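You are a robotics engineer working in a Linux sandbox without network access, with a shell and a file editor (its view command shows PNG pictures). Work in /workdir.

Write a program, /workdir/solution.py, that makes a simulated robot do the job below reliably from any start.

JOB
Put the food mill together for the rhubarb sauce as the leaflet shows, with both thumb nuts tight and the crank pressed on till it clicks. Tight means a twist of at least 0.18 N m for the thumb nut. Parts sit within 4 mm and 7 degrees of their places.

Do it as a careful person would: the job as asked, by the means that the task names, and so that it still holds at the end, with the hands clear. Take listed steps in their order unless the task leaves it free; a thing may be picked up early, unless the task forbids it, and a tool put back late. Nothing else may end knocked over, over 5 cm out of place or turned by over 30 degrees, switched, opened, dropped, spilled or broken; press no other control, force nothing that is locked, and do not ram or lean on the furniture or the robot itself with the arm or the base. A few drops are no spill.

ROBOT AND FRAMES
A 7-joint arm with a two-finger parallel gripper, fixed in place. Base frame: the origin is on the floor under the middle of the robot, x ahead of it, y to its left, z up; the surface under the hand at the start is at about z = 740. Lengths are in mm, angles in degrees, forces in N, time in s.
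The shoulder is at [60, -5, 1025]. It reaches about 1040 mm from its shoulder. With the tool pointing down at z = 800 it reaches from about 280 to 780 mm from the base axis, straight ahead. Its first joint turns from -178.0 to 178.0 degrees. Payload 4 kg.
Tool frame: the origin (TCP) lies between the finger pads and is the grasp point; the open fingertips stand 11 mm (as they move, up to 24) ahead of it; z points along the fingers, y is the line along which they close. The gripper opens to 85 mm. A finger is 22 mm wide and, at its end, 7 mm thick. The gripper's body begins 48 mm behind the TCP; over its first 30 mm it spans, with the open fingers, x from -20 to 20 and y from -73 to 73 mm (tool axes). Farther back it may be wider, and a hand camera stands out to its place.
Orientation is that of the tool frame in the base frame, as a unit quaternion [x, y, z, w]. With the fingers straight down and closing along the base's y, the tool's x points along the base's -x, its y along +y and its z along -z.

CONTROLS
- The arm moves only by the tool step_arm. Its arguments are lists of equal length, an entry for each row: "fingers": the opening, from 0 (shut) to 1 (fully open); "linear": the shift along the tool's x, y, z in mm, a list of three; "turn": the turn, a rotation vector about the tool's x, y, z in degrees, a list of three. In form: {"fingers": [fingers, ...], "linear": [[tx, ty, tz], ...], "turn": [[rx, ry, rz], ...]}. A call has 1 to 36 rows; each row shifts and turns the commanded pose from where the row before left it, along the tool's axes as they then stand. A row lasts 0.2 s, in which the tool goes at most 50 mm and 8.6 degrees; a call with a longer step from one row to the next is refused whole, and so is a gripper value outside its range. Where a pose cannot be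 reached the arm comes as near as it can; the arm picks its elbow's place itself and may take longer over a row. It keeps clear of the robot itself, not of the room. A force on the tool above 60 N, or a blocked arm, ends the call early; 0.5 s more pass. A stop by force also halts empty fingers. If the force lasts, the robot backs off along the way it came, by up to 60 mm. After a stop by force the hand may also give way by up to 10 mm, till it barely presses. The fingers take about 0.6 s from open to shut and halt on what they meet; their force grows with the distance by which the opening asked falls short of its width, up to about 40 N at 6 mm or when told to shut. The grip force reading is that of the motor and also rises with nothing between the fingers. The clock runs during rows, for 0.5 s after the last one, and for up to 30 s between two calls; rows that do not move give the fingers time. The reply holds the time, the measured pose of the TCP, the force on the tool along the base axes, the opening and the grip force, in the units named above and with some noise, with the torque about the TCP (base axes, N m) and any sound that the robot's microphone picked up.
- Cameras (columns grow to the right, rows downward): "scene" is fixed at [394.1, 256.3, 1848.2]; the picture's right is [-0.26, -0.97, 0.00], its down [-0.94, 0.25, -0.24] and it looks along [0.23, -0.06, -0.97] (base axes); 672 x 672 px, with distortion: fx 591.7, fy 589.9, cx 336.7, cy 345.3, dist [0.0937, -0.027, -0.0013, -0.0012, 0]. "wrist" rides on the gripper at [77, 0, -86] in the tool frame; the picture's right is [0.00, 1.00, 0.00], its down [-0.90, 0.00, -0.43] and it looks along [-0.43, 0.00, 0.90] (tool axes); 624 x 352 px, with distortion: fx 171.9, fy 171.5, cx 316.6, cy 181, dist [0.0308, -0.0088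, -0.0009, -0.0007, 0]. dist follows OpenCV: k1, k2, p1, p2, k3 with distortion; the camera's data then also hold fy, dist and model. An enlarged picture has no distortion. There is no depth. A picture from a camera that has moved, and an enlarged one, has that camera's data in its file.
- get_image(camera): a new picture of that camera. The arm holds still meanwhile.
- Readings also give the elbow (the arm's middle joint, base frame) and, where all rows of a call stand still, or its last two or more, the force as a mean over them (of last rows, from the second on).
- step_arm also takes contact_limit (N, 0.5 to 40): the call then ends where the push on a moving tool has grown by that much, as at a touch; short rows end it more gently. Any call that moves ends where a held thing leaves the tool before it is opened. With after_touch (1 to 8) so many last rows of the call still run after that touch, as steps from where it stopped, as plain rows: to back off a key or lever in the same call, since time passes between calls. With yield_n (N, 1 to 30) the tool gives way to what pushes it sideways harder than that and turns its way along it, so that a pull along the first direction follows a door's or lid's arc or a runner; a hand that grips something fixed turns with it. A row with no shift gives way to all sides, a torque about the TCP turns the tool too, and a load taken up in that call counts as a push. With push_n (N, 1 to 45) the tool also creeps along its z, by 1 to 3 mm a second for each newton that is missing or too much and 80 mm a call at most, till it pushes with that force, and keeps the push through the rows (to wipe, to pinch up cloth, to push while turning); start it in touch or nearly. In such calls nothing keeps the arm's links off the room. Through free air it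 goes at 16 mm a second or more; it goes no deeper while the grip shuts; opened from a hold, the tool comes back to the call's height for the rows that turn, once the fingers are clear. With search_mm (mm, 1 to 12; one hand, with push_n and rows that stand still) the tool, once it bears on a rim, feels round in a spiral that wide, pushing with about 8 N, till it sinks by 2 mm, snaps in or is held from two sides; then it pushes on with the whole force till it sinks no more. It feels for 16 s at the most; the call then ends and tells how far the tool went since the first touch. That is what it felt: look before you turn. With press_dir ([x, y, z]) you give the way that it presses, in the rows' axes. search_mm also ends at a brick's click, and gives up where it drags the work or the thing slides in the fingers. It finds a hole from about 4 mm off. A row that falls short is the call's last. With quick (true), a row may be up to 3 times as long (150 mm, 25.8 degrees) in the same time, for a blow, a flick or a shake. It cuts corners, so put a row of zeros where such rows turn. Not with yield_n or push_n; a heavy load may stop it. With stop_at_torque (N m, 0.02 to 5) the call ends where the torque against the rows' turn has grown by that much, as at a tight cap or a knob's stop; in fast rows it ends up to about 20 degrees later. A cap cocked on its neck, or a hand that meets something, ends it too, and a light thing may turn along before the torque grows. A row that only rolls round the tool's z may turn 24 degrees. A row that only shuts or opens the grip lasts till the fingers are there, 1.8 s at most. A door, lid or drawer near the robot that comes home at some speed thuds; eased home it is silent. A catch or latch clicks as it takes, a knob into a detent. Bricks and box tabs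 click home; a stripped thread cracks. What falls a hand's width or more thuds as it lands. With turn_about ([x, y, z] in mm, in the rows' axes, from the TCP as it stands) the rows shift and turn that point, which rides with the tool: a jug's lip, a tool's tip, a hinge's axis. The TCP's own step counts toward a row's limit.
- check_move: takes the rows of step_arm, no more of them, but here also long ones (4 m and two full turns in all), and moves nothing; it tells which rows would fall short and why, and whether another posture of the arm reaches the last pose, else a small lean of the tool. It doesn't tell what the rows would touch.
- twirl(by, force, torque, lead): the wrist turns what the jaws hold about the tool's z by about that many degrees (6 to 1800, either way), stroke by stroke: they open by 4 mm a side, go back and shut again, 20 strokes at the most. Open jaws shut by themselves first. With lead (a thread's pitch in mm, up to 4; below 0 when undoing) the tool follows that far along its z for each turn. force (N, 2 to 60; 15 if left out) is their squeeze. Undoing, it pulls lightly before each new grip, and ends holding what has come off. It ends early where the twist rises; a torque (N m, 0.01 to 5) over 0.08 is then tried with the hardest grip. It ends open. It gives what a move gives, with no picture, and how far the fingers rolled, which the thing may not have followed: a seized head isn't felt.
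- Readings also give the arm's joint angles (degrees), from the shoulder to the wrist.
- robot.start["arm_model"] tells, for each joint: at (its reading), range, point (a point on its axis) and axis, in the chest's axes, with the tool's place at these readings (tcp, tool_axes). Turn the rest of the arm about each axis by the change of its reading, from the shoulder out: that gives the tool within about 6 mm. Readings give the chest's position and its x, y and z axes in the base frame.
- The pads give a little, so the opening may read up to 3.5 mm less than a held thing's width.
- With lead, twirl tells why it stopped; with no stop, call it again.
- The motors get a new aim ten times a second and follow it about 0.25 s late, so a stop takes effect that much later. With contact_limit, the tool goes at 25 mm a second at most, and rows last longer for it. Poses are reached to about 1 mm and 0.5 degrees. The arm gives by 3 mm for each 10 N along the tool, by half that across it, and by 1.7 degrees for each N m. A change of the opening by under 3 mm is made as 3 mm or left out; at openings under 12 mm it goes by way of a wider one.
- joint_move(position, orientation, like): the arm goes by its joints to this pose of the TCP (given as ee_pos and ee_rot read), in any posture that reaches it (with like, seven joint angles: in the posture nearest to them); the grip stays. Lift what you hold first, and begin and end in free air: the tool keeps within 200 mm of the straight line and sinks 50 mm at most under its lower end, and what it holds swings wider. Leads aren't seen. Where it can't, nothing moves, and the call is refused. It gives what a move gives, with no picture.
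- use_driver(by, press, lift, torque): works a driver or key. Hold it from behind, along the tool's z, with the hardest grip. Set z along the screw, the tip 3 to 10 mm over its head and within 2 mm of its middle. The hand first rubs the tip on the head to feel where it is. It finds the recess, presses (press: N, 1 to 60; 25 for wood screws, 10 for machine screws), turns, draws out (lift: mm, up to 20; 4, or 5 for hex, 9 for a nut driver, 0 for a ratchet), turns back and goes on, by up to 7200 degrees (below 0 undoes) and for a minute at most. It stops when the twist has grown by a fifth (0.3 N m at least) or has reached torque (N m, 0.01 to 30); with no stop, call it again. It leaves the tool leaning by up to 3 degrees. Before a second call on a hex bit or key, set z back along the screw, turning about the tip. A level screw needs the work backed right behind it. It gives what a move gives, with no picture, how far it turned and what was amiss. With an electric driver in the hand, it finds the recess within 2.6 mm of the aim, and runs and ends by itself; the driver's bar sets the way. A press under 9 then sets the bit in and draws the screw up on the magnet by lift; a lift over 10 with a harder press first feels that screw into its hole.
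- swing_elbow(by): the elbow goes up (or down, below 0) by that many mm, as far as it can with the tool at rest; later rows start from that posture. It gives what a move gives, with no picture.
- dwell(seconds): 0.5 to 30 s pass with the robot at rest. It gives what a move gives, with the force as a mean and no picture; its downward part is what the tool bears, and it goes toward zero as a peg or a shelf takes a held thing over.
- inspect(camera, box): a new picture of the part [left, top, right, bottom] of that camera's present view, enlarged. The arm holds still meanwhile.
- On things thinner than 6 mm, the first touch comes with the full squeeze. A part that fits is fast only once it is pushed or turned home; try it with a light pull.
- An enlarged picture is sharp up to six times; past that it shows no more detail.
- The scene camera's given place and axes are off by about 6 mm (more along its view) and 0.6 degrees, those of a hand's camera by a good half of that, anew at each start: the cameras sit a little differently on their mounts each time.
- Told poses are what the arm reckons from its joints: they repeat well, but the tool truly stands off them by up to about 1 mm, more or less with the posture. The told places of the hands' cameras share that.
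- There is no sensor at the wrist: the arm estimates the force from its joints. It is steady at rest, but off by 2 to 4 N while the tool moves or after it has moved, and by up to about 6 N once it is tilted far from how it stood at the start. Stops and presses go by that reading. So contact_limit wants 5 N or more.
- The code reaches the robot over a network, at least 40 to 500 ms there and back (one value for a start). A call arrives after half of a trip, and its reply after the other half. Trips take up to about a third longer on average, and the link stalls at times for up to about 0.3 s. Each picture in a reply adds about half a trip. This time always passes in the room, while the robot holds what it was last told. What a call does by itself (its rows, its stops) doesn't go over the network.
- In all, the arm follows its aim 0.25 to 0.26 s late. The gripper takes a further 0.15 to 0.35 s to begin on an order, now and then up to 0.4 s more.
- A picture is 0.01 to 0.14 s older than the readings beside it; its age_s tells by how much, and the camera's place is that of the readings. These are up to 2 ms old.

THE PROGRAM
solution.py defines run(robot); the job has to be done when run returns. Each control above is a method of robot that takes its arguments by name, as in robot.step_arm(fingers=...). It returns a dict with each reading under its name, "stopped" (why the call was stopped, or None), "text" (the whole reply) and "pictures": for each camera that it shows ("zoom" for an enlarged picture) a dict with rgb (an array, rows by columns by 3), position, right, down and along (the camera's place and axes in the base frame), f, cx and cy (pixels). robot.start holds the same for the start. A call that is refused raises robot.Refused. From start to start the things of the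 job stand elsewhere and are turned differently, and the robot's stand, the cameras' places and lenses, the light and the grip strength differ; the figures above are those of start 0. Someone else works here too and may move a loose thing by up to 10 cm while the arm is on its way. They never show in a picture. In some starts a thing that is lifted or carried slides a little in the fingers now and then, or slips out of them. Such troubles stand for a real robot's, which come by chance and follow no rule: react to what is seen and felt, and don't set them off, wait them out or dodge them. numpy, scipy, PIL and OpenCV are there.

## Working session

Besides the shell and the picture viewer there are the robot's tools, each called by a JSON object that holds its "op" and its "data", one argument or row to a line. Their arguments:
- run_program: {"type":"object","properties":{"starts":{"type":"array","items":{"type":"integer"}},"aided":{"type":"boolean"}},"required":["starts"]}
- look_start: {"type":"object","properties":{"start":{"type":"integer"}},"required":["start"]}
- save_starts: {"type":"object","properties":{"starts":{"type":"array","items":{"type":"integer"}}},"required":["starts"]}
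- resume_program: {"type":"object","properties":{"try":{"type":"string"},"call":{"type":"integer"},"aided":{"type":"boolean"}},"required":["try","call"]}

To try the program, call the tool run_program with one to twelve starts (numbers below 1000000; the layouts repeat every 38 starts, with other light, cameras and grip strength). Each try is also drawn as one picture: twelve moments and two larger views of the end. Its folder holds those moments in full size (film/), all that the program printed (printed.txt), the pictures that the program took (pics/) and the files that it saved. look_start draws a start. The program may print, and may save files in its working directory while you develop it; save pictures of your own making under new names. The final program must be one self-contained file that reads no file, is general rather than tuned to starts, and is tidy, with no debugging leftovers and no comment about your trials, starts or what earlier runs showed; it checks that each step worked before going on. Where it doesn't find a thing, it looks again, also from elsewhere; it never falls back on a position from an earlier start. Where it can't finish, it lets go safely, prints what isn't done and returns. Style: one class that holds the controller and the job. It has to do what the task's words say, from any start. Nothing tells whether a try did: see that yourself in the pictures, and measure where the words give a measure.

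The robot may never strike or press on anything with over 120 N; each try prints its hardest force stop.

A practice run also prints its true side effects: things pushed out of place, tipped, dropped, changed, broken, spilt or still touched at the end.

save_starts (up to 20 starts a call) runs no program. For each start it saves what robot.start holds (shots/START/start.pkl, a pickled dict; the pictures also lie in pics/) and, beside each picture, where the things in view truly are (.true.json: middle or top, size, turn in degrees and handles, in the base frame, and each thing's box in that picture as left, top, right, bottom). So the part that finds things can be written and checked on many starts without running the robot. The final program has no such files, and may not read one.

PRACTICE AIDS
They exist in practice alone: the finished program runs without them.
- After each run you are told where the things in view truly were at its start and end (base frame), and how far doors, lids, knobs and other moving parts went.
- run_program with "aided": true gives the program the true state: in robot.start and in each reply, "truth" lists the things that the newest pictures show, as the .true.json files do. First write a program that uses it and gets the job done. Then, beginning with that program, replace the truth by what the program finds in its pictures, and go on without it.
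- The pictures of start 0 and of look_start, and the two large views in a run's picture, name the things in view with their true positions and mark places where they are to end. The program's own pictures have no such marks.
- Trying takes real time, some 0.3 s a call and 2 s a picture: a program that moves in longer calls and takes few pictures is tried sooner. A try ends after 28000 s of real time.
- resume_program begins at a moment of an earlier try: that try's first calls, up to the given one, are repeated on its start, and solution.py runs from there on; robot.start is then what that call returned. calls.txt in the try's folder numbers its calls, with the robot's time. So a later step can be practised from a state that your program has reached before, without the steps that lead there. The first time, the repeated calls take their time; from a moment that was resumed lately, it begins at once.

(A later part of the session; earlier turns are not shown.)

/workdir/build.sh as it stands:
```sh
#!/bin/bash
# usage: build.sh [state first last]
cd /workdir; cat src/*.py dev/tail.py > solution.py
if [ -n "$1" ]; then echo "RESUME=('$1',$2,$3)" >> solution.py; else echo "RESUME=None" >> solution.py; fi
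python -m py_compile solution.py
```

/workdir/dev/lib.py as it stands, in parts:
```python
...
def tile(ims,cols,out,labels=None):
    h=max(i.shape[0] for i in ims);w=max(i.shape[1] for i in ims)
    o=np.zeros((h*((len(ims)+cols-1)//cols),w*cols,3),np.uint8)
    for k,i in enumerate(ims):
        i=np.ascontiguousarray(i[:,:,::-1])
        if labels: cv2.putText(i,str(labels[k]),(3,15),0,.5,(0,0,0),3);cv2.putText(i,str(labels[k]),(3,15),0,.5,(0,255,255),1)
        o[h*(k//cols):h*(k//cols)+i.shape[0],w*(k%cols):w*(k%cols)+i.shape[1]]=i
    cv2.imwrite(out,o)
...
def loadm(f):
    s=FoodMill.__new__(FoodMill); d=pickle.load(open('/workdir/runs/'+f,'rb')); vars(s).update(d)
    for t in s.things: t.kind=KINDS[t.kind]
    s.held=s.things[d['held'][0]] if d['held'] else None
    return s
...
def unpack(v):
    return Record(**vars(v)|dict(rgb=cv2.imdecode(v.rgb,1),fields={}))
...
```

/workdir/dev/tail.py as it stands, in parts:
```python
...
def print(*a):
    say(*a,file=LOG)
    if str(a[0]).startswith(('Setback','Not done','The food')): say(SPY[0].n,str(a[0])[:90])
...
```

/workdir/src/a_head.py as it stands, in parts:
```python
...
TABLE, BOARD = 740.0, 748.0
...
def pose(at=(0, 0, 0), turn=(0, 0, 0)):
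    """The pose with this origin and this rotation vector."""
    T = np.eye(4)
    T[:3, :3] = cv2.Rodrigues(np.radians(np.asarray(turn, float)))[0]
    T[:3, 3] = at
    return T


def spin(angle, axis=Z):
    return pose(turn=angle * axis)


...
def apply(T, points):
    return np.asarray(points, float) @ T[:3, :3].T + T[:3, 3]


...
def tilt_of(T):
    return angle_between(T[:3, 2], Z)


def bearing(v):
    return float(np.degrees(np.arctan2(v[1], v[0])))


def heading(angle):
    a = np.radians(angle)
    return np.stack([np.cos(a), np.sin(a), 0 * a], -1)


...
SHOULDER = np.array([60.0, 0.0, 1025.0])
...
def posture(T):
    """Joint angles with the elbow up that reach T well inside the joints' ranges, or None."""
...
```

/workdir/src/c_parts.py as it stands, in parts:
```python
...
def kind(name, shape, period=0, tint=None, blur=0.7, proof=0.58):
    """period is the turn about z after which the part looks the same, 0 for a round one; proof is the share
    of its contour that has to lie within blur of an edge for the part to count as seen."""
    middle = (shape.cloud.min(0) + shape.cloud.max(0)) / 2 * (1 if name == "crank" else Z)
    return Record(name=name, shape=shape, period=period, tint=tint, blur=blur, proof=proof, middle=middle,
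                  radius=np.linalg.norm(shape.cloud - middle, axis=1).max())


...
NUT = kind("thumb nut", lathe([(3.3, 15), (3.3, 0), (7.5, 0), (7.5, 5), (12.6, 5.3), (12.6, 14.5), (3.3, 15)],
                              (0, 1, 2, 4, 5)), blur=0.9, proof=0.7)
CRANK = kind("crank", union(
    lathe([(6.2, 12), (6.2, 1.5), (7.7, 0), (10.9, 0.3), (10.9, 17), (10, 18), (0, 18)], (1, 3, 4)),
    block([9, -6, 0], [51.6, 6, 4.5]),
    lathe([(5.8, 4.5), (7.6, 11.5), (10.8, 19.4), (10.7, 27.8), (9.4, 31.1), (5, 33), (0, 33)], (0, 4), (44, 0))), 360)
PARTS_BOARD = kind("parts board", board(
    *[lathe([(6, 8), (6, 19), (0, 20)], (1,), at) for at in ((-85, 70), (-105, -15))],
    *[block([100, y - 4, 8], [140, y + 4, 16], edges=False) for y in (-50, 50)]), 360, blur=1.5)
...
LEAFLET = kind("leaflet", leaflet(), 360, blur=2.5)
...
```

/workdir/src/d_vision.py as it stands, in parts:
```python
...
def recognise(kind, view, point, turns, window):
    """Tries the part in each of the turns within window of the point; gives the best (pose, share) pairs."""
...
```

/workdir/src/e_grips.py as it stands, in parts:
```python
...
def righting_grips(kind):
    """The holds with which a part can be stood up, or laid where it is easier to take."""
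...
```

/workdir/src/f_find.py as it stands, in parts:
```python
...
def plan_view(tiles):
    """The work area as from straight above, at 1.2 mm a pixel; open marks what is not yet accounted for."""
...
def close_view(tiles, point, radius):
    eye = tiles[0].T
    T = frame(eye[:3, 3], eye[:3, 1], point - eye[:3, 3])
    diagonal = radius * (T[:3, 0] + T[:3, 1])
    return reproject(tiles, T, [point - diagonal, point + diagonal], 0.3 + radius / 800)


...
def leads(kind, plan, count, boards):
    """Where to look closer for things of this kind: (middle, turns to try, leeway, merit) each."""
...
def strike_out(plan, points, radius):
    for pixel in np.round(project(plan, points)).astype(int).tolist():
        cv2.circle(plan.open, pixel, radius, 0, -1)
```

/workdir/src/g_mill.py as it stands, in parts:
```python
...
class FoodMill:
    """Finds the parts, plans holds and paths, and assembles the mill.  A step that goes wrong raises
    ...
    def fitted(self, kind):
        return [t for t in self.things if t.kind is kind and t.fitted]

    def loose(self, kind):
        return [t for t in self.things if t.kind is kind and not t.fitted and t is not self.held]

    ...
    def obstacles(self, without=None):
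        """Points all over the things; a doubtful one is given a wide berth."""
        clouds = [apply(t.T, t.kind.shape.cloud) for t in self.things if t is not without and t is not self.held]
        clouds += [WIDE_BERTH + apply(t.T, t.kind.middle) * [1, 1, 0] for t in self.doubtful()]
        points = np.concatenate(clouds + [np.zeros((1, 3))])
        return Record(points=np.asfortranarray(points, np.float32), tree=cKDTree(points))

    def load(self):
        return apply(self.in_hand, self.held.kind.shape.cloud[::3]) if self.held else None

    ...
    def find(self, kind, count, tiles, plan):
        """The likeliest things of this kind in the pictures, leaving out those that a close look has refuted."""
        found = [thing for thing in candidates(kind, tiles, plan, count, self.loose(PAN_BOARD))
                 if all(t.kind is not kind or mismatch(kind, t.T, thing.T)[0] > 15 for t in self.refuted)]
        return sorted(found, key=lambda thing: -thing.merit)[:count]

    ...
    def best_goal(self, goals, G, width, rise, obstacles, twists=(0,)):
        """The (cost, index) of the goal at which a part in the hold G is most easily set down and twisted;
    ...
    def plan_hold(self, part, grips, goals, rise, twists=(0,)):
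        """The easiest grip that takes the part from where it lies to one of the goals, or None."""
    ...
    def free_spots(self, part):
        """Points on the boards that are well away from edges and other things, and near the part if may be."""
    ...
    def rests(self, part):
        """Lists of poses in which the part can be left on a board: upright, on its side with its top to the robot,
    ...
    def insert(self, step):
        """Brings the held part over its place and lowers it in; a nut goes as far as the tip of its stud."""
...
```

```bash
cd /workdir && python - <<'E'
import sys; sys.path.insert(0,'/workdir/dev'); from ed import Ed
with Ed('src/g_mill.py') as e:
    e("(np.inf, None, None), apply(part.T, kind.shape.cloud)[:, 2].min()","(np.inf, None, None), min(apply(part.T, kind.shape.cloud)[:, 2].min(), BOARD + 1)")
E
./build.sh; cat dev/fuzz.py; python - <<'E'
exec(open('/workdir/dev/lib.py').read())
print(posture(pose(SHOULDER + 220 * heading(-45) + 35 * Z, -45 * Z) @ spin(180, X)))
for run in (92,95,89,79,88,90):
    f=sorted(glob.glob(f'runs/026_start{run}/state_*.pkl'),key=lambda f:int(f.split('_')[-1][:-4]))
    for g in f:
        s=loadm(g[5:]); s.shunned=[]
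        if len(s.fitted(NUT))==2: break
    p=s.loose(CRANK)[0]; t=time.time()
    for goals in s.rests(p):
        gr=s.plan_hold(p,righting_grips(CRANK),goals,40)
        if gr: break
    c,i=s.best_goal(goals,gr.G,gr.width,40,s.obstacles(p))
    print(run,p.T[:3,3].round(),round(tilt_of(p.T)),np.round(s.free_spots(p))[:,:2].tolist(),gr.pitch,gr.bite,round(c),goals[i][:3,3].round(),round(time.time()-t,1))
E
```

```text
exec(open('/workdir/dev/plantest.py').read().split('if __name__')[0])
import re
seed=int(sys.argv[1]); rng=np.random.default_rng(seed)
for it in range(int(sys.argv[2])):
    st=rng.choice([38,44,45,49,50,51,52,53,54,55,56,57]); k=int(rng.choice(eval(sys.argv[3])))
    n=re.search(r'== begin %d .*call (\d+)'%k,open(f'runs/020_start{st}/log.txt').read())[1]
    s=loadm(f'020_start{st}/state_{n}.pkl'); s.shunned=[]; step=STEPS[k]; kind=step.kind; part=s.loose(kind)[0]
    for t in s.things: t.sure=True
    turns={'crank':[spin(80,X),spin(-80,X),spin(-17,Y)@spin(180,X)],'thumb nut':[spin(90,X),spin(180,X),pose()],'spring':[spin(90,X)],'leg':[spin(90,X)],'paddle':[spin(108,X),spin(25,X)],'sieve disc':[pose(),spin(150,X)]}[kind.name]
    pts=s.obstacles(part).points; tall=cKDTree(pts[pts[:,2]>BOARD+2]); flat=cKDTree(pts[pts[:,2]<BOARD+2,:2])
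    while True:
        p=part.T[:3,3]+rng.uniform(0,130)*heading(rng.uniform(0,360)); p[2]=TABLE
        T=resting(kind,p,spin(rng.uniform(0,360))@turns[rng.integers(len(turns))]); c=apply(T,kind.shape.cloud); on=flat.query(c[:,:2])[0]<4
        if on.all(): T=shifted(T,8*Z)
        elif on.any(): continue
        if tall.query(apply(T,kind.shape.cloud))[0].min()>3 and c[:,1].min()>s.wall-20 and c[:,0].min()>300: break
    part.T=T
    print(f'{seed}/{it} 020_start{st}/state_{n}.pkl',kind.name,apply(T,kind.middle).round(),'rv',rotvec(T).round(),'wall',round(s.wall),chain(s,step,part),flush=True)
[-45.   -11.95  -0.   114.29   0.    77.66   0.  ]
92 [ 628. -157.  756.] 80 [[600.0, -162.0], [601.0, -62.0], [500.0, -201.0]] 55 3 55 [ 584. -147.  748.] 2.9
95 [ 694. -237.  752.] 75 [[603.0, -153.0], [601.0, -53.0], [503.0, -156.0]] 30 7 16 [ 583. -161.  748.] 2.5
89 [ 572. -219.  755.] 76 [[578.0, -204.0], [603.0, -104.0], [492.0, 436.0]] 65 7 76 [ 557. -197.  748.] 2.7
79 [ 502. -118.  757.] 87 [[551.0, -201.0], [551.0, -101.0], [451.0, -201.0]] 40 5 31 [ 529. -201.  748.] 2.2
88 [615. -91. 755.] 75 [[554.0, -137.0], [561.0, -38.0], [454.0, -130.0]] -40 3 27 [ 532. -137.  748.] 3.6
90 [ 596. -136.  757.] 83 [[551.0, -101.0], [551.0, -1.0], [451.0, -101.0]] 65 5 77 [530. -94. 748.] 3.0
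```

{"op": "run_program", "data": {
  "starts": [81,85,92,93,20,21,22,23,24,25,26,27],
  "aided": true
}}

```text
start 81: the program ran to its end; ended at 1766 s after 1081 calls; force stops 0; side effects: none; picture: runs/027_start81/film.png
truly, at the start (base frame, mm): mill stand middle [546.0, 133.0, 755.0], turned -9.0 degrees; mill leg middle [458.0, 318.0, 790.0], turned 98.0 degrees; mill leg middle [508.0, 325.0, 790.0], turned 98.0 degrees; mill leg middle [557.0, 331.0, 790.0], turned 98.0 degrees; sauce bowl middle [427.0, 454.0, 771.0], turned 117.0 degrees; mill pan middle [660.0, 540.0, 784.0], turned -144.0 degrees; sieve disc middle [552.0, -35.0, 759.0], turned 168.0 degrees; mill paddle middle [385.0, -70.0, 788.0], turned 17.0 degrees; mill spring middle [413.0, -205.0, 759.0], turned -41.0 degrees; mill bridge middle [684.0, -121.0, 759.0], turned -89.0 degrees; thumb nut middle [534.0, -267.0, 751.0], turned -120.0 degrees; thumb nut middle [591.0, -113.0, 756.0], turned -68.0 degrees; mill crank middle [611.0, -275.0, 751.0], turned 17.0 degrees; mill parts board middle [564.0, -124.0, 750.0], turned -89.0 degrees; food mill leaflet middle [895.0, 58.0, 873.0], turned -87.0 degrees
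truly, at the end (base frame, mm): mill stand middle [546.0, 133.0, 755.0], turned -9.0 degrees; mill leg middle [556.0, 202.0, 794.0], turned 2.0 degrees; mill leg middle [600.0, 89.0, 794.0], turned 16.0 degrees; mill leg middle [481.0, 107.0, 794.0], turned 19.0 degrees; sauce bowl middle [546.0, 133.0, 775.0], turned 71.0 degrees; mill pan middle [538.0, 130.0, 861.0], turned 112.0 degrees; sieve disc middle [547.0, 132.0, 840.0], turned 72.0 degrees; mill paddle middle [547.0, 132.0, 878.0], turned 107.0 degrees; mill spring middle [547.0, 133.0, 871.0], turned -140.0 degrees; mill bridge middle [546.0, 132.0, 886.0], turned -69.0 degrees; thumb nut middle [573.0, 64.0, 897.0], turned 58.0 degrees; thumb nut middle [519.0, 202.0, 897.0], turned -94.0 degrees; mill crank middle [539.0, 153.0, 928.0], turned 111.0 degrees
243 Setback: stopped in row 12: the held thing left the tool; the commanded pose is now the me
697 Setback: the thumb nut slid in the fingers on its way
738 Setback: the thumb nut did not go in
780 Setback: the thumb nut did not go in
991 Setback: stopped in row 8: the held thing left the tool; the commanded pose is now the mea
1075 The food mill is put together.

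start 85: the program ran to its end; ended at 1741 s after 880 calls; force stops 0; side effects: none; picture: runs/027_start85/film.png
truly, at the start (base frame, mm): mill stand middle [516.0, 94.0, 755.0], turned 83.0 degrees; mill leg middle [408.0, 306.0, 790.0], turned 96.0 degrees; mill leg middle [458.0, 311.0, 790.0], turned 96.0 degrees; mill leg middle [508.0, 317.0, 790.0], turned 96.0 degrees; sauce bowl middle [377.0, 490.0, 771.0], turned 79.0 degrees; mill pan middle [597.0, 441.0, 784.0], turned -167.0 degrees; sieve disc middle [533.0, -195.0, 759.0], turned 104.0 degrees; mill paddle middle [363.0, -89.0, 793.0], turned 94.0 degrees; mill spring middle [340.0, -295.0, 749.0], turned -89.0 degrees; mill bridge middle [636.0, -189.0, 759.0], turned -89.0 degrees; thumb nut middle [354.0, -211.0, 751.0], turned -33.0 degrees; thumb nut middle [419.0, -230.0, 756.0], turned 155.0 degrees; mill crank middle [568.0, -302.0, 759.0], turned 139.0 degrees; mill pan board middle [507.0, 417.0, 751.0], turned -84.0 degrees
truly, at the end (base frame, mm): mill stand middle [516.0, 94.0, 755.0], turned 83.0 degrees; mill leg middle [447.0, 103.0, 794.0], turned 2.0 degrees; mill leg middle [543.0, 30.0, 794.0], turned -9.0 degrees; mill leg middle [558.0, 150.0, 794.0], turned 1.0 degrees; sauce bowl middle [516.0, 94.0, 775.0], turned -45.0 degrees; mill pan middle [520.0, 87.0, 861.0], turned -157.0 degrees; sieve disc middle [515.0, 94.0, 840.0], turned 37.0 degrees; mill paddle middle [516.0, 94.0, 877.0], turned 21.0 degrees; mill spring middle [515.0, 94.0, 871.0], turned 112.0 degrees; mill bridge middle [516.0, 95.0, 886.0], turned -157.0 degrees; thumb nut middle [585.0, 123.0, 897.0], turned 42.0 degrees; thumb nut middle [448.0, 66.0, 897.0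], turned 44.0 degrees; mill crank middle [536.0, 103.0, 928.0], turned 24.0 degrees; mill parts board middle [516.0, -191.0, 750.0], turned -89.0 degrees
876 The food mill is put together.

start 92: the program ran to its end; ended at 1761 s after 1107 calls; force stops 0; side effects: none; picture: runs/027_start92/film.png
truly, at the start (base frame, mm): mill stand middle [667.0, 144.0, 755.0], turned 98.0 degrees; mill leg middle [506.0, 316.0, 790.0], turned 93.0 degrees; mill leg middle [556.0, 319.0, 790.0], turned 93.0 degrees; mill leg middle [605.0, 322.0, 790.0], turned 93.0 degrees; sauce bowl middle [456.0, 449.0, 771.0], turned 10.0 degrees; mill pan middle [638.0, 544.0, 784.0], turned 76.0 degrees; sieve disc middle [630.0, -50.0, 759.0], turned 90.0 degrees; mill paddle middle [515.0, -50.0, 793.0], turned -90.0 degrees; mill spring middle [427.0, -69.0, 749.0], turned -90.0 degrees; mill bridge middle [720.0, -120.0, 759.0], turned -90.0 degrees; thumb nut middle [534.0, -266.0, 749.0], turned -27.0 degrees; thumb nut middle [450.0, -123.0, 756.0], turned -138.0 degrees; mill crank middle [649.0, -172.0, 760.0], turned -2.0 degrees; mill parts board middle [600.0, -120.0, 750.0], turned -90.0 degrees
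truly, at the end (base frame, mm): mill stand middle [667.0, 144.0, 755.0], turned 98.0 degrees; mill leg middle [598.0, 133.0, 794.0], turned 8.0 degrees; mill leg middle [693.0, 209.0, 794.0], turned 8.0 degrees; sauce bowl middle [668.0, 144.0, 775.0], turned -99.0 degrees; mill pan middle [659.0, 142.0, 861.0], turned 98.0 degrees; sieve disc middle [667.0, 144.0, 840.0], turned -15.0 degrees; mill paddle middle [667.0, 143.0, 878.0], turned -87.0 degrees; mill spring middle [667.0, 144.0, 871.0], turned -27.0 degrees; mill bridge middle [668.0, 142.0, 886.0], turned -82.0 degrees; thumb nut middle [678.0, 70.0, 897.0], turned 47.0 degrees; thumb nut middle [656.0, 217.0, 897.0], turned -136.0 degrees; mill crank middle [664.0, 165.0, 928.0], turned 99.0 degrees
296 Setback: the pan does not sit in its place
350 Setback: the pan does not sit in its place
499 Setback: stopped in row 16: the held thing left the tool; the commanded pose is now the me
543 Setback: the spring is no longer where it was
1017 Setback: stopped in row 4: the held thing left the tool; the commanded pose is now the mea
1107 The food mill is put together.

start 93: the program ran to its end; ended at 2189 s after 1283 calls; force stops 0; side effects: none; picture: runs/027_start93/film.png
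truly, at the start (base frame, mm): mill stand middle [538.0, 208.0, 755.0], turned -83.0 degrees; mill leg middle [440.0, 382.0, 790.0], turned 93.0 degrees; mill leg middle [490.0, 385.0, 790.0], turned 93.0 degrees; mill leg middle [540.0, 387.0, 790.0], turned 93.0 degrees; sauce bowl middle [435.0, 555.0, 771.0], turned -63.0 degrees; mill pan middle [613.0, 611.0, 784.0], turned -13.0 degrees; sieve disc middle [605.0, -52.0, 759.0], turned -169.0 degrees; mill paddle middle [382.0, -19.0, 784.0], turned -100.0 degrees; mill spring middle [560.0, -216.0, 759.0], turned 89.0 degrees; mill bridge middle [688.0, -96.0, 759.0], turned -90.0 degrees; thumb nut middle [487.0, 79.0, 748.0], turned 3.0 degrees; thumb nut middle [535.0, 77.0, 748.0], turned -52.0 degrees; mill crank middle [638.0, -216.0, 760.0], turned -161.0 degrees; mill pan board middle [546.0, 487.0, 751.0], turned -87.0 degrees; mill parts board middle [568.0, -95.0, 750.0], turned -90.0 degrees
truly, at the end (base frame, mm): mill stand middle [538.0, 208.0, 755.0], turned -83.0 degrees; mill leg middle [495.0, 263.0, 794.0], turned -136.0 degrees; mill leg middle [511.0, 143.0, 794.0], turned -153.0 degrees; sauce bowl middle [538.0, 207.0, 775.0], turned 144.0 degrees; mill pan middle [547.0, 210.0, 861.0], turned -83.0 degrees; sieve disc middle [539.0, 209.0, 840.0], turned -155.0 degrees; mill paddle middle [539.0, 209.0, 878.0], turned -73.0 degrees; mill spring middle [539.0, 209.0, 871.0], turned 105.0 degrees; mill bridge middle [538.0, 209.0, 886.0], turned 97.0 degrees; thumb nut middle [529.0, 282.0, 897.0], turned -33.0 degrees; thumb nut middle [548.0, 135.0, 897.0], turned 103.0 degrees; mill crank middle [542.0, 187.0, 928.0], turned -83.0 degrees
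296 Setback: stopped in row 1: the held thing left the tool; the commanded pose is now the mea
526 Setback: stopped in row 11: the held thing left the tool; the commanded pose is now the me
888 Setback: the thumb nut slid in the fingers on its way
953 Setback: the thumb nut does not sit in its place
1283 The food mill is put together.

start 20: the program ran to its end; ended at 1745 s after 865 calls; force stops 0; side effects: none; picture: runs/027_start20/film.png
truly, at the start (base frame, mm): mill stand middle [720.0, 87.0, 755.0], turned -82.0 degrees; mill leg middle [529.0, 247.0, 790.0], turned 91.0 degrees; mill leg middle [579.0, 248.0, 790.0], turned 91.0 degrees; mill leg middle [629.0, 250.0, 790.0], turned 91.0 degrees; sauce bowl middle [522.0, 403.0, 771.0], turned -102.0 degrees; mill pan middle [766.0, 444.0, 784.0], turned -54.0 degrees; sieve disc middle [692.0, -122.0, 759.0], turned -29.0 degrees; mill paddle middle [583.0, -106.0, 793.0], turned -90.0 degrees; mill spring middle [693.0, -230.0, 759.0], turned 160.0 degrees; mill bridge middle [788.0, -176.0, 759.0], turned -90.0 degrees; thumb nut middle [556.0, -32.0, 749.0], turned -157.0 degrees; thumb nut middle [620.0, -225.0, 756.0], turned -149.0 degrees; mill crank middle [679.0, -312.0, 755.0], turned -115.0 degrees
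truly, at the end (base frame, mm): mill stand middle [720.0, 87.0, 755.0], turned -82.0 degrees; mill leg middle [676.0, 142.0, 794.0], turned -6.0 degrees; mill leg middle [694.0, 23.0, 794.0], turned -21.0 degrees; sauce bowl middle [720.0, 87.0, 775.0], turned 150.0 degrees; mill pan middle [714.0, 94.0, 861.0], turned 38.0 degrees; sieve disc middle [720.0, 87.0, 840.0], turned -117.0 degrees; mill paddle middle [720.0, 88.0, 877.0], turned -148.0 degrees; mill spring middle [721.0, 88.0, 871.0], turned 113.0 degrees; mill bridge middle [719.0, 88.0, 886.0], turned 38.0 degrees; thumb nut middle [661.0, 42.0, 897.0], turned 89.0 degrees; thumb nut middle [778.0, 133.0, 897.0], turned -46.0 degrees; mill crank middle [737.0, 101.0, 928.0], turned 37.0 degrees
865 The food mill is put together.

start 21: the program ran to its end; ended at 1563 s after 893 calls; force stops 0; side effects: none; picture: runs/027_start21/film.png
truly, at the start (base frame, mm): mill stand middle [622.0, 286.0, 755.0], turned 175.0 degrees; mill leg middle [447.0, 476.0, 790.0], turned 94.0 degrees; mill leg middle [497.0, 479.0, 790.0], turned 94.0 degrees; mill leg middle [547.0, 483.0, 790.0], turned 94.0 degrees; sauce bowl middle [442.0, 627.0, 771.0], turned -164.0 degrees; mill pan middle [604.0, 670.0, 784.0], turned -180.0 degrees; sieve disc middle [604.0, 109.0, 759.0], turned 153.0 degrees; mill paddle middle [478.0, 89.0, 793.0], turned -91.0 degrees; mill spring middle [596.0, -106.0, 759.0], turned -70.0 degrees; mill bridge middle [681.0, 14.0, 759.0], turned -91.0 degrees; thumb nut middle [494.0, -28.0, 756.0], turned -89.0 degrees; thumb nut middle [445.0, 20.0, 756.0], turned 34.0 degrees; mill crank middle [612.0, -37.0, 760.0], turned 119.0 degrees; mill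 parts board middle [561.0, 17.0, 750.0], turned -91.0 degrees
truly, at the end (base frame, mm): mill stand middle [622.0, 286.0, 755.0], turned 175.0 degrees; mill leg middle [564.0, 326.0, 794.0], turned -114.0 degrees; mill leg middle [617.0, 217.0, 794.0], turned 26.0 degrees; sauce bowl middle [622.0, 287.0, 775.0], turned 102.0 degrees; mill pan middle [615.0, 291.0, 861.0], turned 55.0 degrees; sieve disc middle [623.0, 286.0, 840.0], turned 77.0 degrees; mill paddle middle [623.0, 286.0, 877.0], turned -124.0 degrees; mill spring middle [624.0, 287.0, 871.0], turned -157.0 degrees; mill bridge middle [622.0, 286.0, 886.0], turned -124.0 degrees; thumb nut middle [580.0, 226.0, 897.0], turned -80.0 degrees; thumb nut middle [664.0, 347.0, 897.0], turned -4.0 degrees; mill crank middle [635.0, 305.0, 928.0], turned 56.0 degrees
777 Setback: stopped in row 6: the held thing left the tool; the commanded pose is now the mea
893 The food mill is put together.

start 22: the program ran to its end; ended at 1826 s after 958 calls; force stops 0; side effects: none; picture: runs/027_start22/film.png
truly, at the start (base frame, mm): mill stand middle [613.0, 250.0, 755.0], turned -165.0 degrees; mill leg middle [490.0, 410.0, 790.0], turned 90.0 degrees; mill leg middle [540.0, 410.0, 790.0], turned 90.0 degrees; mill leg middle [590.0, 410.0, 790.0], turned 90.0 degrees; sauce bowl middle [485.0, 616.0, 771.0], turned -36.0 degrees; mill pan middle [688.0, 632.0, 784.0], turned -41.0 degrees; sieve disc middle [583.0, 43.0, 759.0], turned 23.0 degrees; mill paddle middle [437.0, 49.0, 793.0], turned -9.0 degrees; mill spring middle [584.0, -65.0, 759.0], turned -152.0 degrees; mill bridge middle [710.0, -36.0, 759.0], turned -90.0 degrees; thumb nut middle [561.0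, -136.0, 756.0], turned 118.0 degrees; thumb nut middle [501.0, -58.0, 755.0], turned -129.0 degrees; mill crank middle [628.0, -135.0, 760.0], turned 156.0 degrees; mill parts board middle [590.0, -36.0, 750.0], turned -90.0 degrees
truly, at the end (base frame, mm): mill stand middle [613.0, 250.0, 755.0], turned -165.0 degrees; mill leg middle [662.0, 300.0, 794.0], turned 14.0 degrees; mill leg middle [545.0, 268.0, 794.0], turned 22.0 degrees; mill leg middle [631.0, 183.0, 794.0], turned 1.0 degrees; sauce bowl middle [613.0, 249.0, 775.0], turned -130.0 degrees; mill pan middle [619.0, 256.0, 861.0], turned -45.0 degrees; sieve disc middle [612.0, 250.0, 840.0], turned 69.0 degrees; mill paddle middle [613.0, 250.0, 878.0], turned 138.0 degrees; mill spring middle [614.0, 249.0, 871.0], turned -107.0 degrees; mill bridge middle [613.0, 251.0, 886.0], turned 135.0 degrees; thumb nut middle [560.0, 303.0, 897.0], turned -123.0 degrees; thumb nut middle [665.0, 198.0, 897.0], turned -93.0 degrees; mill crank middle [628.0, 234.0, 928.0], turned -46.0 degrees
286 Setback: stopped in row 4: the held thing left the tool; the commanded pose is now the mea
676 Setback: the thumb nut slid in the fingers on its way
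695 Setback: the thumb nut is no longer where it was
958 The food mill is put together.

start 23: the program ran to its end; ended at 1545 s after 843 calls; force stops 0; side effects: none; picture: runs/027_start23/film.png
truly, at the start (base frame, mm): mill stand middle [666.0, 156.0, 755.0], turned -83.0 degrees; mill leg middle [540.0, 310.0, 790.0], turned 90.0 degrees; mill leg middle [590.0, 310.0, 790.0], turned 90.0 degrees; mill leg middle [640.0, 310.0, 790.0], turned 90.0 degrees; sauce bowl middle [561.0, 532.0, 771.0], turned 175.0 degrees; mill pan middle [750.0, 488.0, 784.0], turned -120.0 degrees; sieve disc middle [522.0, -243.0, 759.0], turned 174.0 degrees; mill paddle middle [571.0, -13.0, 793.0], turned -174.0 degrees; mill spring middle [600.0, -144.0, 759.0], turned 112.0 degrees; mill bridge middle [782.0, -132.0, 759.0], turned -89.0 degrees; thumb nut middle [510.0, -108.0, 755.0], turned -74.0 degrees; thumb nut middle [716.0, -263.0, 756.0], turned 75.0 degrees; mill crank middle [728.0, -62.0, 760.0], turned -59.0 degrees; mill parts board middle [662.0, -134.0, 750.0], turned -89.0 degrees
truly, at the end (base frame, mm): mill stand middle [666.0, 156.0, 755.0], turned -83.0 degrees; mill leg middle [623.0, 212.0, 794.0], turned -127.0 degrees; mill leg middle [639.0, 91.0, 794.0], turned -24.0 degrees; sauce bowl middle [667.0, 157.0, 775.0], turned 40.0 degrees; mill pan middle [663.0, 148.0, 861.0], turned 157.0 degrees; sieve disc middle [666.0, 155.0, 840.0], turned 81.0 degrees; mill paddle middle [667.0, 155.0, 877.0], turned 152.0 degrees; mill bridge middle [667.0, 156.0, 886.0], turned 158.0 degrees; thumb nut middle [598.0, 184.0, 897.0], turned -92.0 degrees; thumb nut middle [734.0, 128.0, 897.0], turned 130.0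 degrees; mill crank middle [728.0, -62.0, 760.0], turned -59.0 degrees
760 Setback: no room to set the crank down
775 Setback: no room to set the crank down
790 Setback: no room to set the crank down
805 Setback: no room to set the crank down
820 Setback: no room to set the crank down
835 Setback: no room to set the crank down
843 Not done: crank

start 24: the program ran to its end; ended at 1483 s after 881 calls; force stops 0; side effects: none; picture: runs/027_start24/film.png
truly, at the start (base frame, mm): mill stand middle [545.0, 200.0, 755.0], turned 112.0 degrees; mill leg middle [509.0, 365.0, 790.0], turned 89.0 degrees; mill leg middle [559.0, 364.0, 790.0], turned 89.0 degrees; mill leg middle [609.0, 363.0, 790.0], turned 89.0 degrees; sauce bowl middle [513.0, 564.0, 771.0], turned 2.0 degrees; mill pan middle [692.0, 604.0, 783.0], turned -77.0 degrees; sieve disc middle [643.0, -60.0, 759.0], turned 15.0 degrees; mill paddle middle [482.0, -16.0, 793.0], turned 179.0 degrees; mill spring middle [567.0, -18.0, 759.0], turned 167.0 degrees; mill bridge middle [728.0, -92.0, 759.0], turned -92.0 degrees; thumb nut middle [629.0, -177.0, 756.0], turned 97.0 degrees; thumb nut middle [560.0, -176.0, 756.0], turned 88.0 degrees; mill crank middle [542.0, -240.0, 756.0], turned 173.0 degrees; mill parts board middle [608.0, -88.0, 750.0], turned -92.0 degrees
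truly, at the end (base frame, mm): mill stand middle [545.0, 200.0, 755.0], turned 112.0 degrees; mill leg middle [555.0, 269.0, 794.0], turned 10.0 degrees; mill leg middle [480.0, 174.0, 794.0], turned 3.0 degrees; sauce bowl middle [546.0, 200.0, 775.0], turned -174.0 degrees; mill pan middle [537.0, 196.0, 861.0], turned 112.0 degrees; sieve disc middle [544.0, 198.0, 840.0], turned -65.0 degrees; mill paddle middle [544.0, 199.0, 877.0], turned -73.0 degrees; mill spring middle [543.0, 199.0, 871.0], turned 74.0 degrees; mill bridge middle [544.0, 200.0, 886.0], turned -68.0 degrees; thumb nut middle [518.0, 268.0, 897.0], turned 98.0 degrees; thumb nut middle [572.0, 131.0, 897.0], turned 42.0 degrees; mill crank middle [535.0, 219.0, 928.0], turned 113.0 degrees
295 Setback: the pan does not sit in its place
881 The food mill is put together.

start 25: the program ran to its end; ended at 1456 s after 863 calls; force stops 0; side effects: none; picture: runs/027_start25/film.png
truly, at the start (base frame, mm): mill stand middle [481.0, 257.0, 755.0], turned 95.0 degrees; mill leg middle [389.0, 471.0, 790.0], turned 94.0 degrees; mill leg middle [439.0, 475.0, 790.0], turned 94.0 degrees; mill leg middle [489.0, 479.0, 790.0], turned 94.0 degrees; sauce bowl middle [343.0, 640.0, 771.0], turned 147.0 degrees; mill pan middle [556.0, 624.0, 784.0], turned -86.0 degrees; sieve disc middle [495.0, 53.0, 759.0], turned -145.0 degrees; mill paddle middle [369.0, 35.0, 794.0], turned -34.0 degrees; mill spring middle [583.0, -75.0, 759.0], turned -136.0 degrees; mill bridge middle [611.0, 8.0, 759.0], turned -84.0 degrees; thumb nut middle [552.0, -128.0, 756.0], turned -149.0 degrees; thumb nut middle [420.0, -110.0, 755.0], turned 122.0 degrees; mill crank middle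 [419.0, -56.0, 760.0], turned -3.0 degrees; mill pan board middle [491.0, 579.0, 751.0], turned -86.0 degrees
truly, at the end (base frame, mm): mill stand middle [482.0, 257.0, 755.0], turned 95.0 degrees; mill leg middle [511.0, 320.0, 794.0], turned 26.0 degrees; mill leg middle [412.0, 251.0, 794.0], turned 14.0 degrees; sauce bowl middle [482.0, 257.0, 775.0], turned -20.0 degrees; mill pan middle [473.0, 256.0, 861.0], turned 95.0 degrees; sieve disc middle [481.0, 258.0, 840.0], turned 151.0 degrees; mill paddle middle [481.0, 258.0, 877.0], turned 90.0 degrees; mill spring middle [481.0, 259.0, 871.0], turned 144.0 degrees; mill bridge middle [482.0, 257.0, 886.0], turned -85.0 degrees; thumb nut middle [488.0, 183.0, 897.0], turned -164.0 degrees; thumb nut middle [476.0, 331.0, 897.0], turned -121.0 degrees; mill crank middle [480.0, 280.0, 928.0], turned 94.0 degrees
863 The food mill is put together.

start 26: the program ran to its end; ended at 1623 s after 911 calls; force stops 0; side effects: none; picture: runs/027_start26/film.png
truly, at the start (base frame, mm): mill stand middle [628.0, 203.0, 755.0], turned -77.0 degrees; mill leg middle [421.0, 394.0, 790.0], turned 88.0 degrees; mill leg middle [471.0, 393.0, 790.0], turned 88.0 degrees; mill leg middle [521.0, 391.0, 790.0], turned 88.0 degrees; sauce bowl middle [400.0, 538.0, 771.0], turned -146.0 degrees; mill pan middle [638.0, 606.0, 784.0], turned 23.0 degrees; sieve disc middle [603.0, -12.0, 759.0], turned 2.0 degrees; mill paddle middle [438.0, 34.0, 793.0], turned -174.0 degrees; mill spring middle [618.0, -173.0, 759.0], turned -131.0 degrees; mill bridge middle [682.0, -56.0, 759.0], turned -85.0 degrees; thumb nut middle [691.0, -170.0, 756.0], turned 118.0 degrees; thumb nut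 middle [437.0, -182.0, 756.0], turned 140.0 degrees; mill crank middle [518.0, -38.0, 760.0], turned 75.0 degrees; mill pan board middle [534.0, 490.0, 751.0], turned -92.0 degrees
truly, at the end (base frame, mm): mill stand middle [628.0, 203.0, 755.0], turned -77.0 degrees; mill leg middle [580.0, 254.0, 794.0], turned -155.0 degrees; mill leg middle [609.0, 136.0, 794.0], turned 2.0 degrees; sauce bowl middle [628.0, 203.0, 775.0], turned 60.0 degrees; mill pan middle [622.0, 209.0, 861.0], turned 43.0 degrees; sieve disc middle [628.0, 203.0, 840.0], turned 129.0 degrees; mill paddle middle [629.0, 204.0, 878.0], turned -136.0 degrees; mill spring middle [629.0, 204.0, 871.0], turned 6.0 degrees; mill bridge middle [629.0, 203.0, 886.0], turned -137.0 degrees; thumb nut middle [682.0, 254.0, 897.0], turned -106.0 degrees; thumb nut middle [574.0, 152.0, 897.0], turned -18.0 degrees; mill crank middle [645.0, 219.0, 928.0], turned 43.0 degrees
645 Setback: the thumb nut did not go in
672 Setback: the thumb nut slid in the fingers on its way
911 The food mill is put together.

start 27: the program ran to its end; ended at 664 s after 334 calls; force stops 0; side effects: none; picture: runs/027_start27/film.png
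truly, at the start (base frame, mm): mill stand middle [724.0, 244.0, 755.0], turned 3.0 degrees; mill leg middle [520.0, 435.0, 790.0], turned 84.0 degrees; mill leg middle [570.0, 430.0, 790.0], turned 84.0 degrees; mill leg middle [619.0, 425.0, 790.0], turned 84.0 degrees; sauce bowl middle [539.0, 587.0, 771.0], turned 4.0 degrees; mill pan middle [743.0, 642.0, 784.0], turned 95.0 degrees; sieve disc middle [680.0, 65.0, 759.0], turned 90.0 degrees; mill paddle middle [490.0, 133.0, 792.0], turned -62.0 degrees; mill spring middle [813.0, -170.0, 751.0], turned 157.0 degrees; mill bridge middle [770.0, -5.0, 759.0], turned -90.0 degrees; thumb nut middle [547.0, -166.0, 748.0], turned -85.0 degrees; thumb nut middle [488.0, -85.0, 751.0], turned 168.0 degrees; mill crank middle [690.0, -34.0, 760.0], turned -157.0 degrees; mill parts board middle [650.0, -5.0, 750.0], turned -90.0 degrees
truly, at the end (base frame, mm): mill stand middle [724.0, 244.0, 755.0], turned 3.0 degrees; mill leg middle [720.0, 313.0, 794.0], turned 131.0 degrees; mill leg middle [666.0, 206.0, 794.0], turned 176.0 degrees; mill leg middle [786.0, 212.0, 794.0], turned 112.0 degrees; sauce bowl middle [723.0, 243.0, 775.0], turned 10.0 degrees; mill pan middle [743.0, 642.0, 784.0], turned 95.0 degrees; sieve disc middle [680.0, 65.0, 759.0], turned 90.0 degrees; mill paddle middle [490.0, 133.0, 792.0], turned -62.0 degrees; mill spring middle [813.0, -170.0, 751.0], turned 157.0 degrees; mill bridge middle [770.0, -5.0, 759.0], turned -90.0 degrees; thumb nut middle [547.0, -166.0, 748.0], turned -85.0 degrees; thumb nut middle [488.0, -85.0, 751.0], turned 168.0 degrees; mill crank middle [690.0, -34.0, 760.0], turned -157.0 degrees
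245 Setback: no way to take hold of the pan
262 Setback: no way to take hold of the pan
279 Setback: no way to take hold of the pan
294 Setback: no way to take hold of the pan
311 Setback: no way to take hold of the pan
328 Setback: no way to take hold of the pan
334 Not done: pan, sieve disc, paddle, spring, bridge, thumb nut, thumb nut, crank
```

```bash
cd /workdir; grep survey runs/027_start23/log.txt | cut -c1-420; cat dev/surveytest.py; python - <<'E'
exec(open('dev/lib.py').read())
ims=[]
for f in sorted(glob.glob('runs/027_start23/v/*tiles.pkl')):
    tiles=[unpack(v) for v in pickle.load(open(f,'rb'))]; plan=plan_view(tiles); print(tiles[0].T[:3,3])
    s=FoodMill.__new__(FoodMill); s.things=[]; s.refuted=[]
    lf=s.find(LEAFLET,1,tiles,plan)[0]; strike_out(plan, apply(lf.T, LEAFLET.shape.cloud), 14)
    for point,turns,window,merit in leads(PARTS_BOARD,plan,2,[]):
        view=close_view(tiles,point,PARTS_BOARD.radius+18); T,sh=recognise(PARTS_BOARD,view,point,turns,window)[0]; print(point.round(),T[:3,3].round(),round(bearing(T[:3,0])),round(sh,2))
    im=plan.rgb.copy(); im[plan.open==0]//=2; ims.append(im)
tile(ims[-1:],1,'t.png')
E
grep -h "survey" runs/02[567]_*/log.txt | grep -o "board 0\.[0-6][0-9]" | sort | uniq -c | tr '\n' ' '
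```

```text
@20 survey leaflet 0.83 [889 152] t1; stand 0.89 [668 173] t1; pan 0.82 [745 508] t1; bowl 0.91 [563 549] t0; disc 0.90 [ 525 -225] t0; bridge 0.80 [ 785 -116] t0; paddle 1.28 [574   2] t1; leg 0.86 [543 326] t0; leg 0.82 [592 326] t0; leg 0.72 [643 326] t0; crank 1.14 [732 -46] t80; spring 0.78 [ 603 -127] t11; nut 1.26 [ 718 -245] t2; nut 1.25 [513 -93] t17;
@69 survey leaflet 0.88 [884 137] t1; stand 0.89 [667 155] t0; pan 0.82 [745 491] t0; bowl 0.92 [563 531] t0; disc 0.91 [ 524 -243] t1; bridge 0.79 [ 783 -133] t0; paddle 1.28 [573 -14] t0; leg 0.91 [542 309] t0; leg 0.89 [592 309] t0; leg 0.74 [642 309] t0; crank 1.08 [731 -62] t71; spring 0.77 [ 601 -144] t12; nut 1.27 [ 511 -109] t16; nut 1.26 [ 716 -263] t2;
__name__='x'; exec(open('/workdir/dev/nutset.py').read())
for name,f,st,tr in nutset():
    if sys.argv[1:] and name.split('start')[1] not in sys.argv[1:]: continue
    s=loadm(st); tiles=[unpack(v) for v in pickle.load(open(f,'rb'))]
    s.park=lambda:0; s.tiles=lambda c:tiles; s.refuted=[]; s.things=[]; s.reply=dict(s.reply,ee_pos=[40,340,1060]); s.survey()
    out=[]
    for t in tr:
        k=[k for k in KINDS.values() if t['name'].endswith(k.name) and k.radius<150]
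        if not k: continue
        k=k[0]; c=[(norm((apply(x.T,k.middle)-t['centre'])[:2]),x) for x in s.things if x.kind is k]
        d,x=min(c,key=lambda p:p[0],default=(999,None))
        if d>(14 if k is PAN else 8): out.append(f'MISS {k.name} {d:.0f}')
        elif k is NUT: out.append(f'{x.merit:.2f}')
        elif not x.sure and k is not SPRING: out.append(f'unsure {k.name} {x.merit:.2f}')
    print(name[4:],*out,end=' | ',flush=True)
[ 416.   186.5 1865.4]
[ 664. -116.  752.] [ 665. -113.  745.] 1 0.79
[652. 156. 752.] [655. 156. 741.] 0 0.5
[708. 154. 752.] [712. 157. 739.] 0 0.44
[ 604. -298.  752.] [ 604. -298.  739.] -1 0.43
[ 421.03  181.97 1862.67]
[ 662. -134.  752.] [ 662. -131.  743.] 0 0.78
[648. 138. 752.] [651. 139. 739.] 0 0.49
[706. 138. 752.] [714. 139. 738.] 0 0.4
[ 602. -318.  752.] [ 603. -315.  740.] -1 0.43
      1 board 0.53       2 board 0.57      11 board 0.58       2 board 0.59       1 board 0.60       3 board 0.61       1 board 0.62      13 board 0.63       5 board 0.64      13 board 0.65       6 board 0.66       6 board 0.67       5 board 0.68       6 board 0.69 
```

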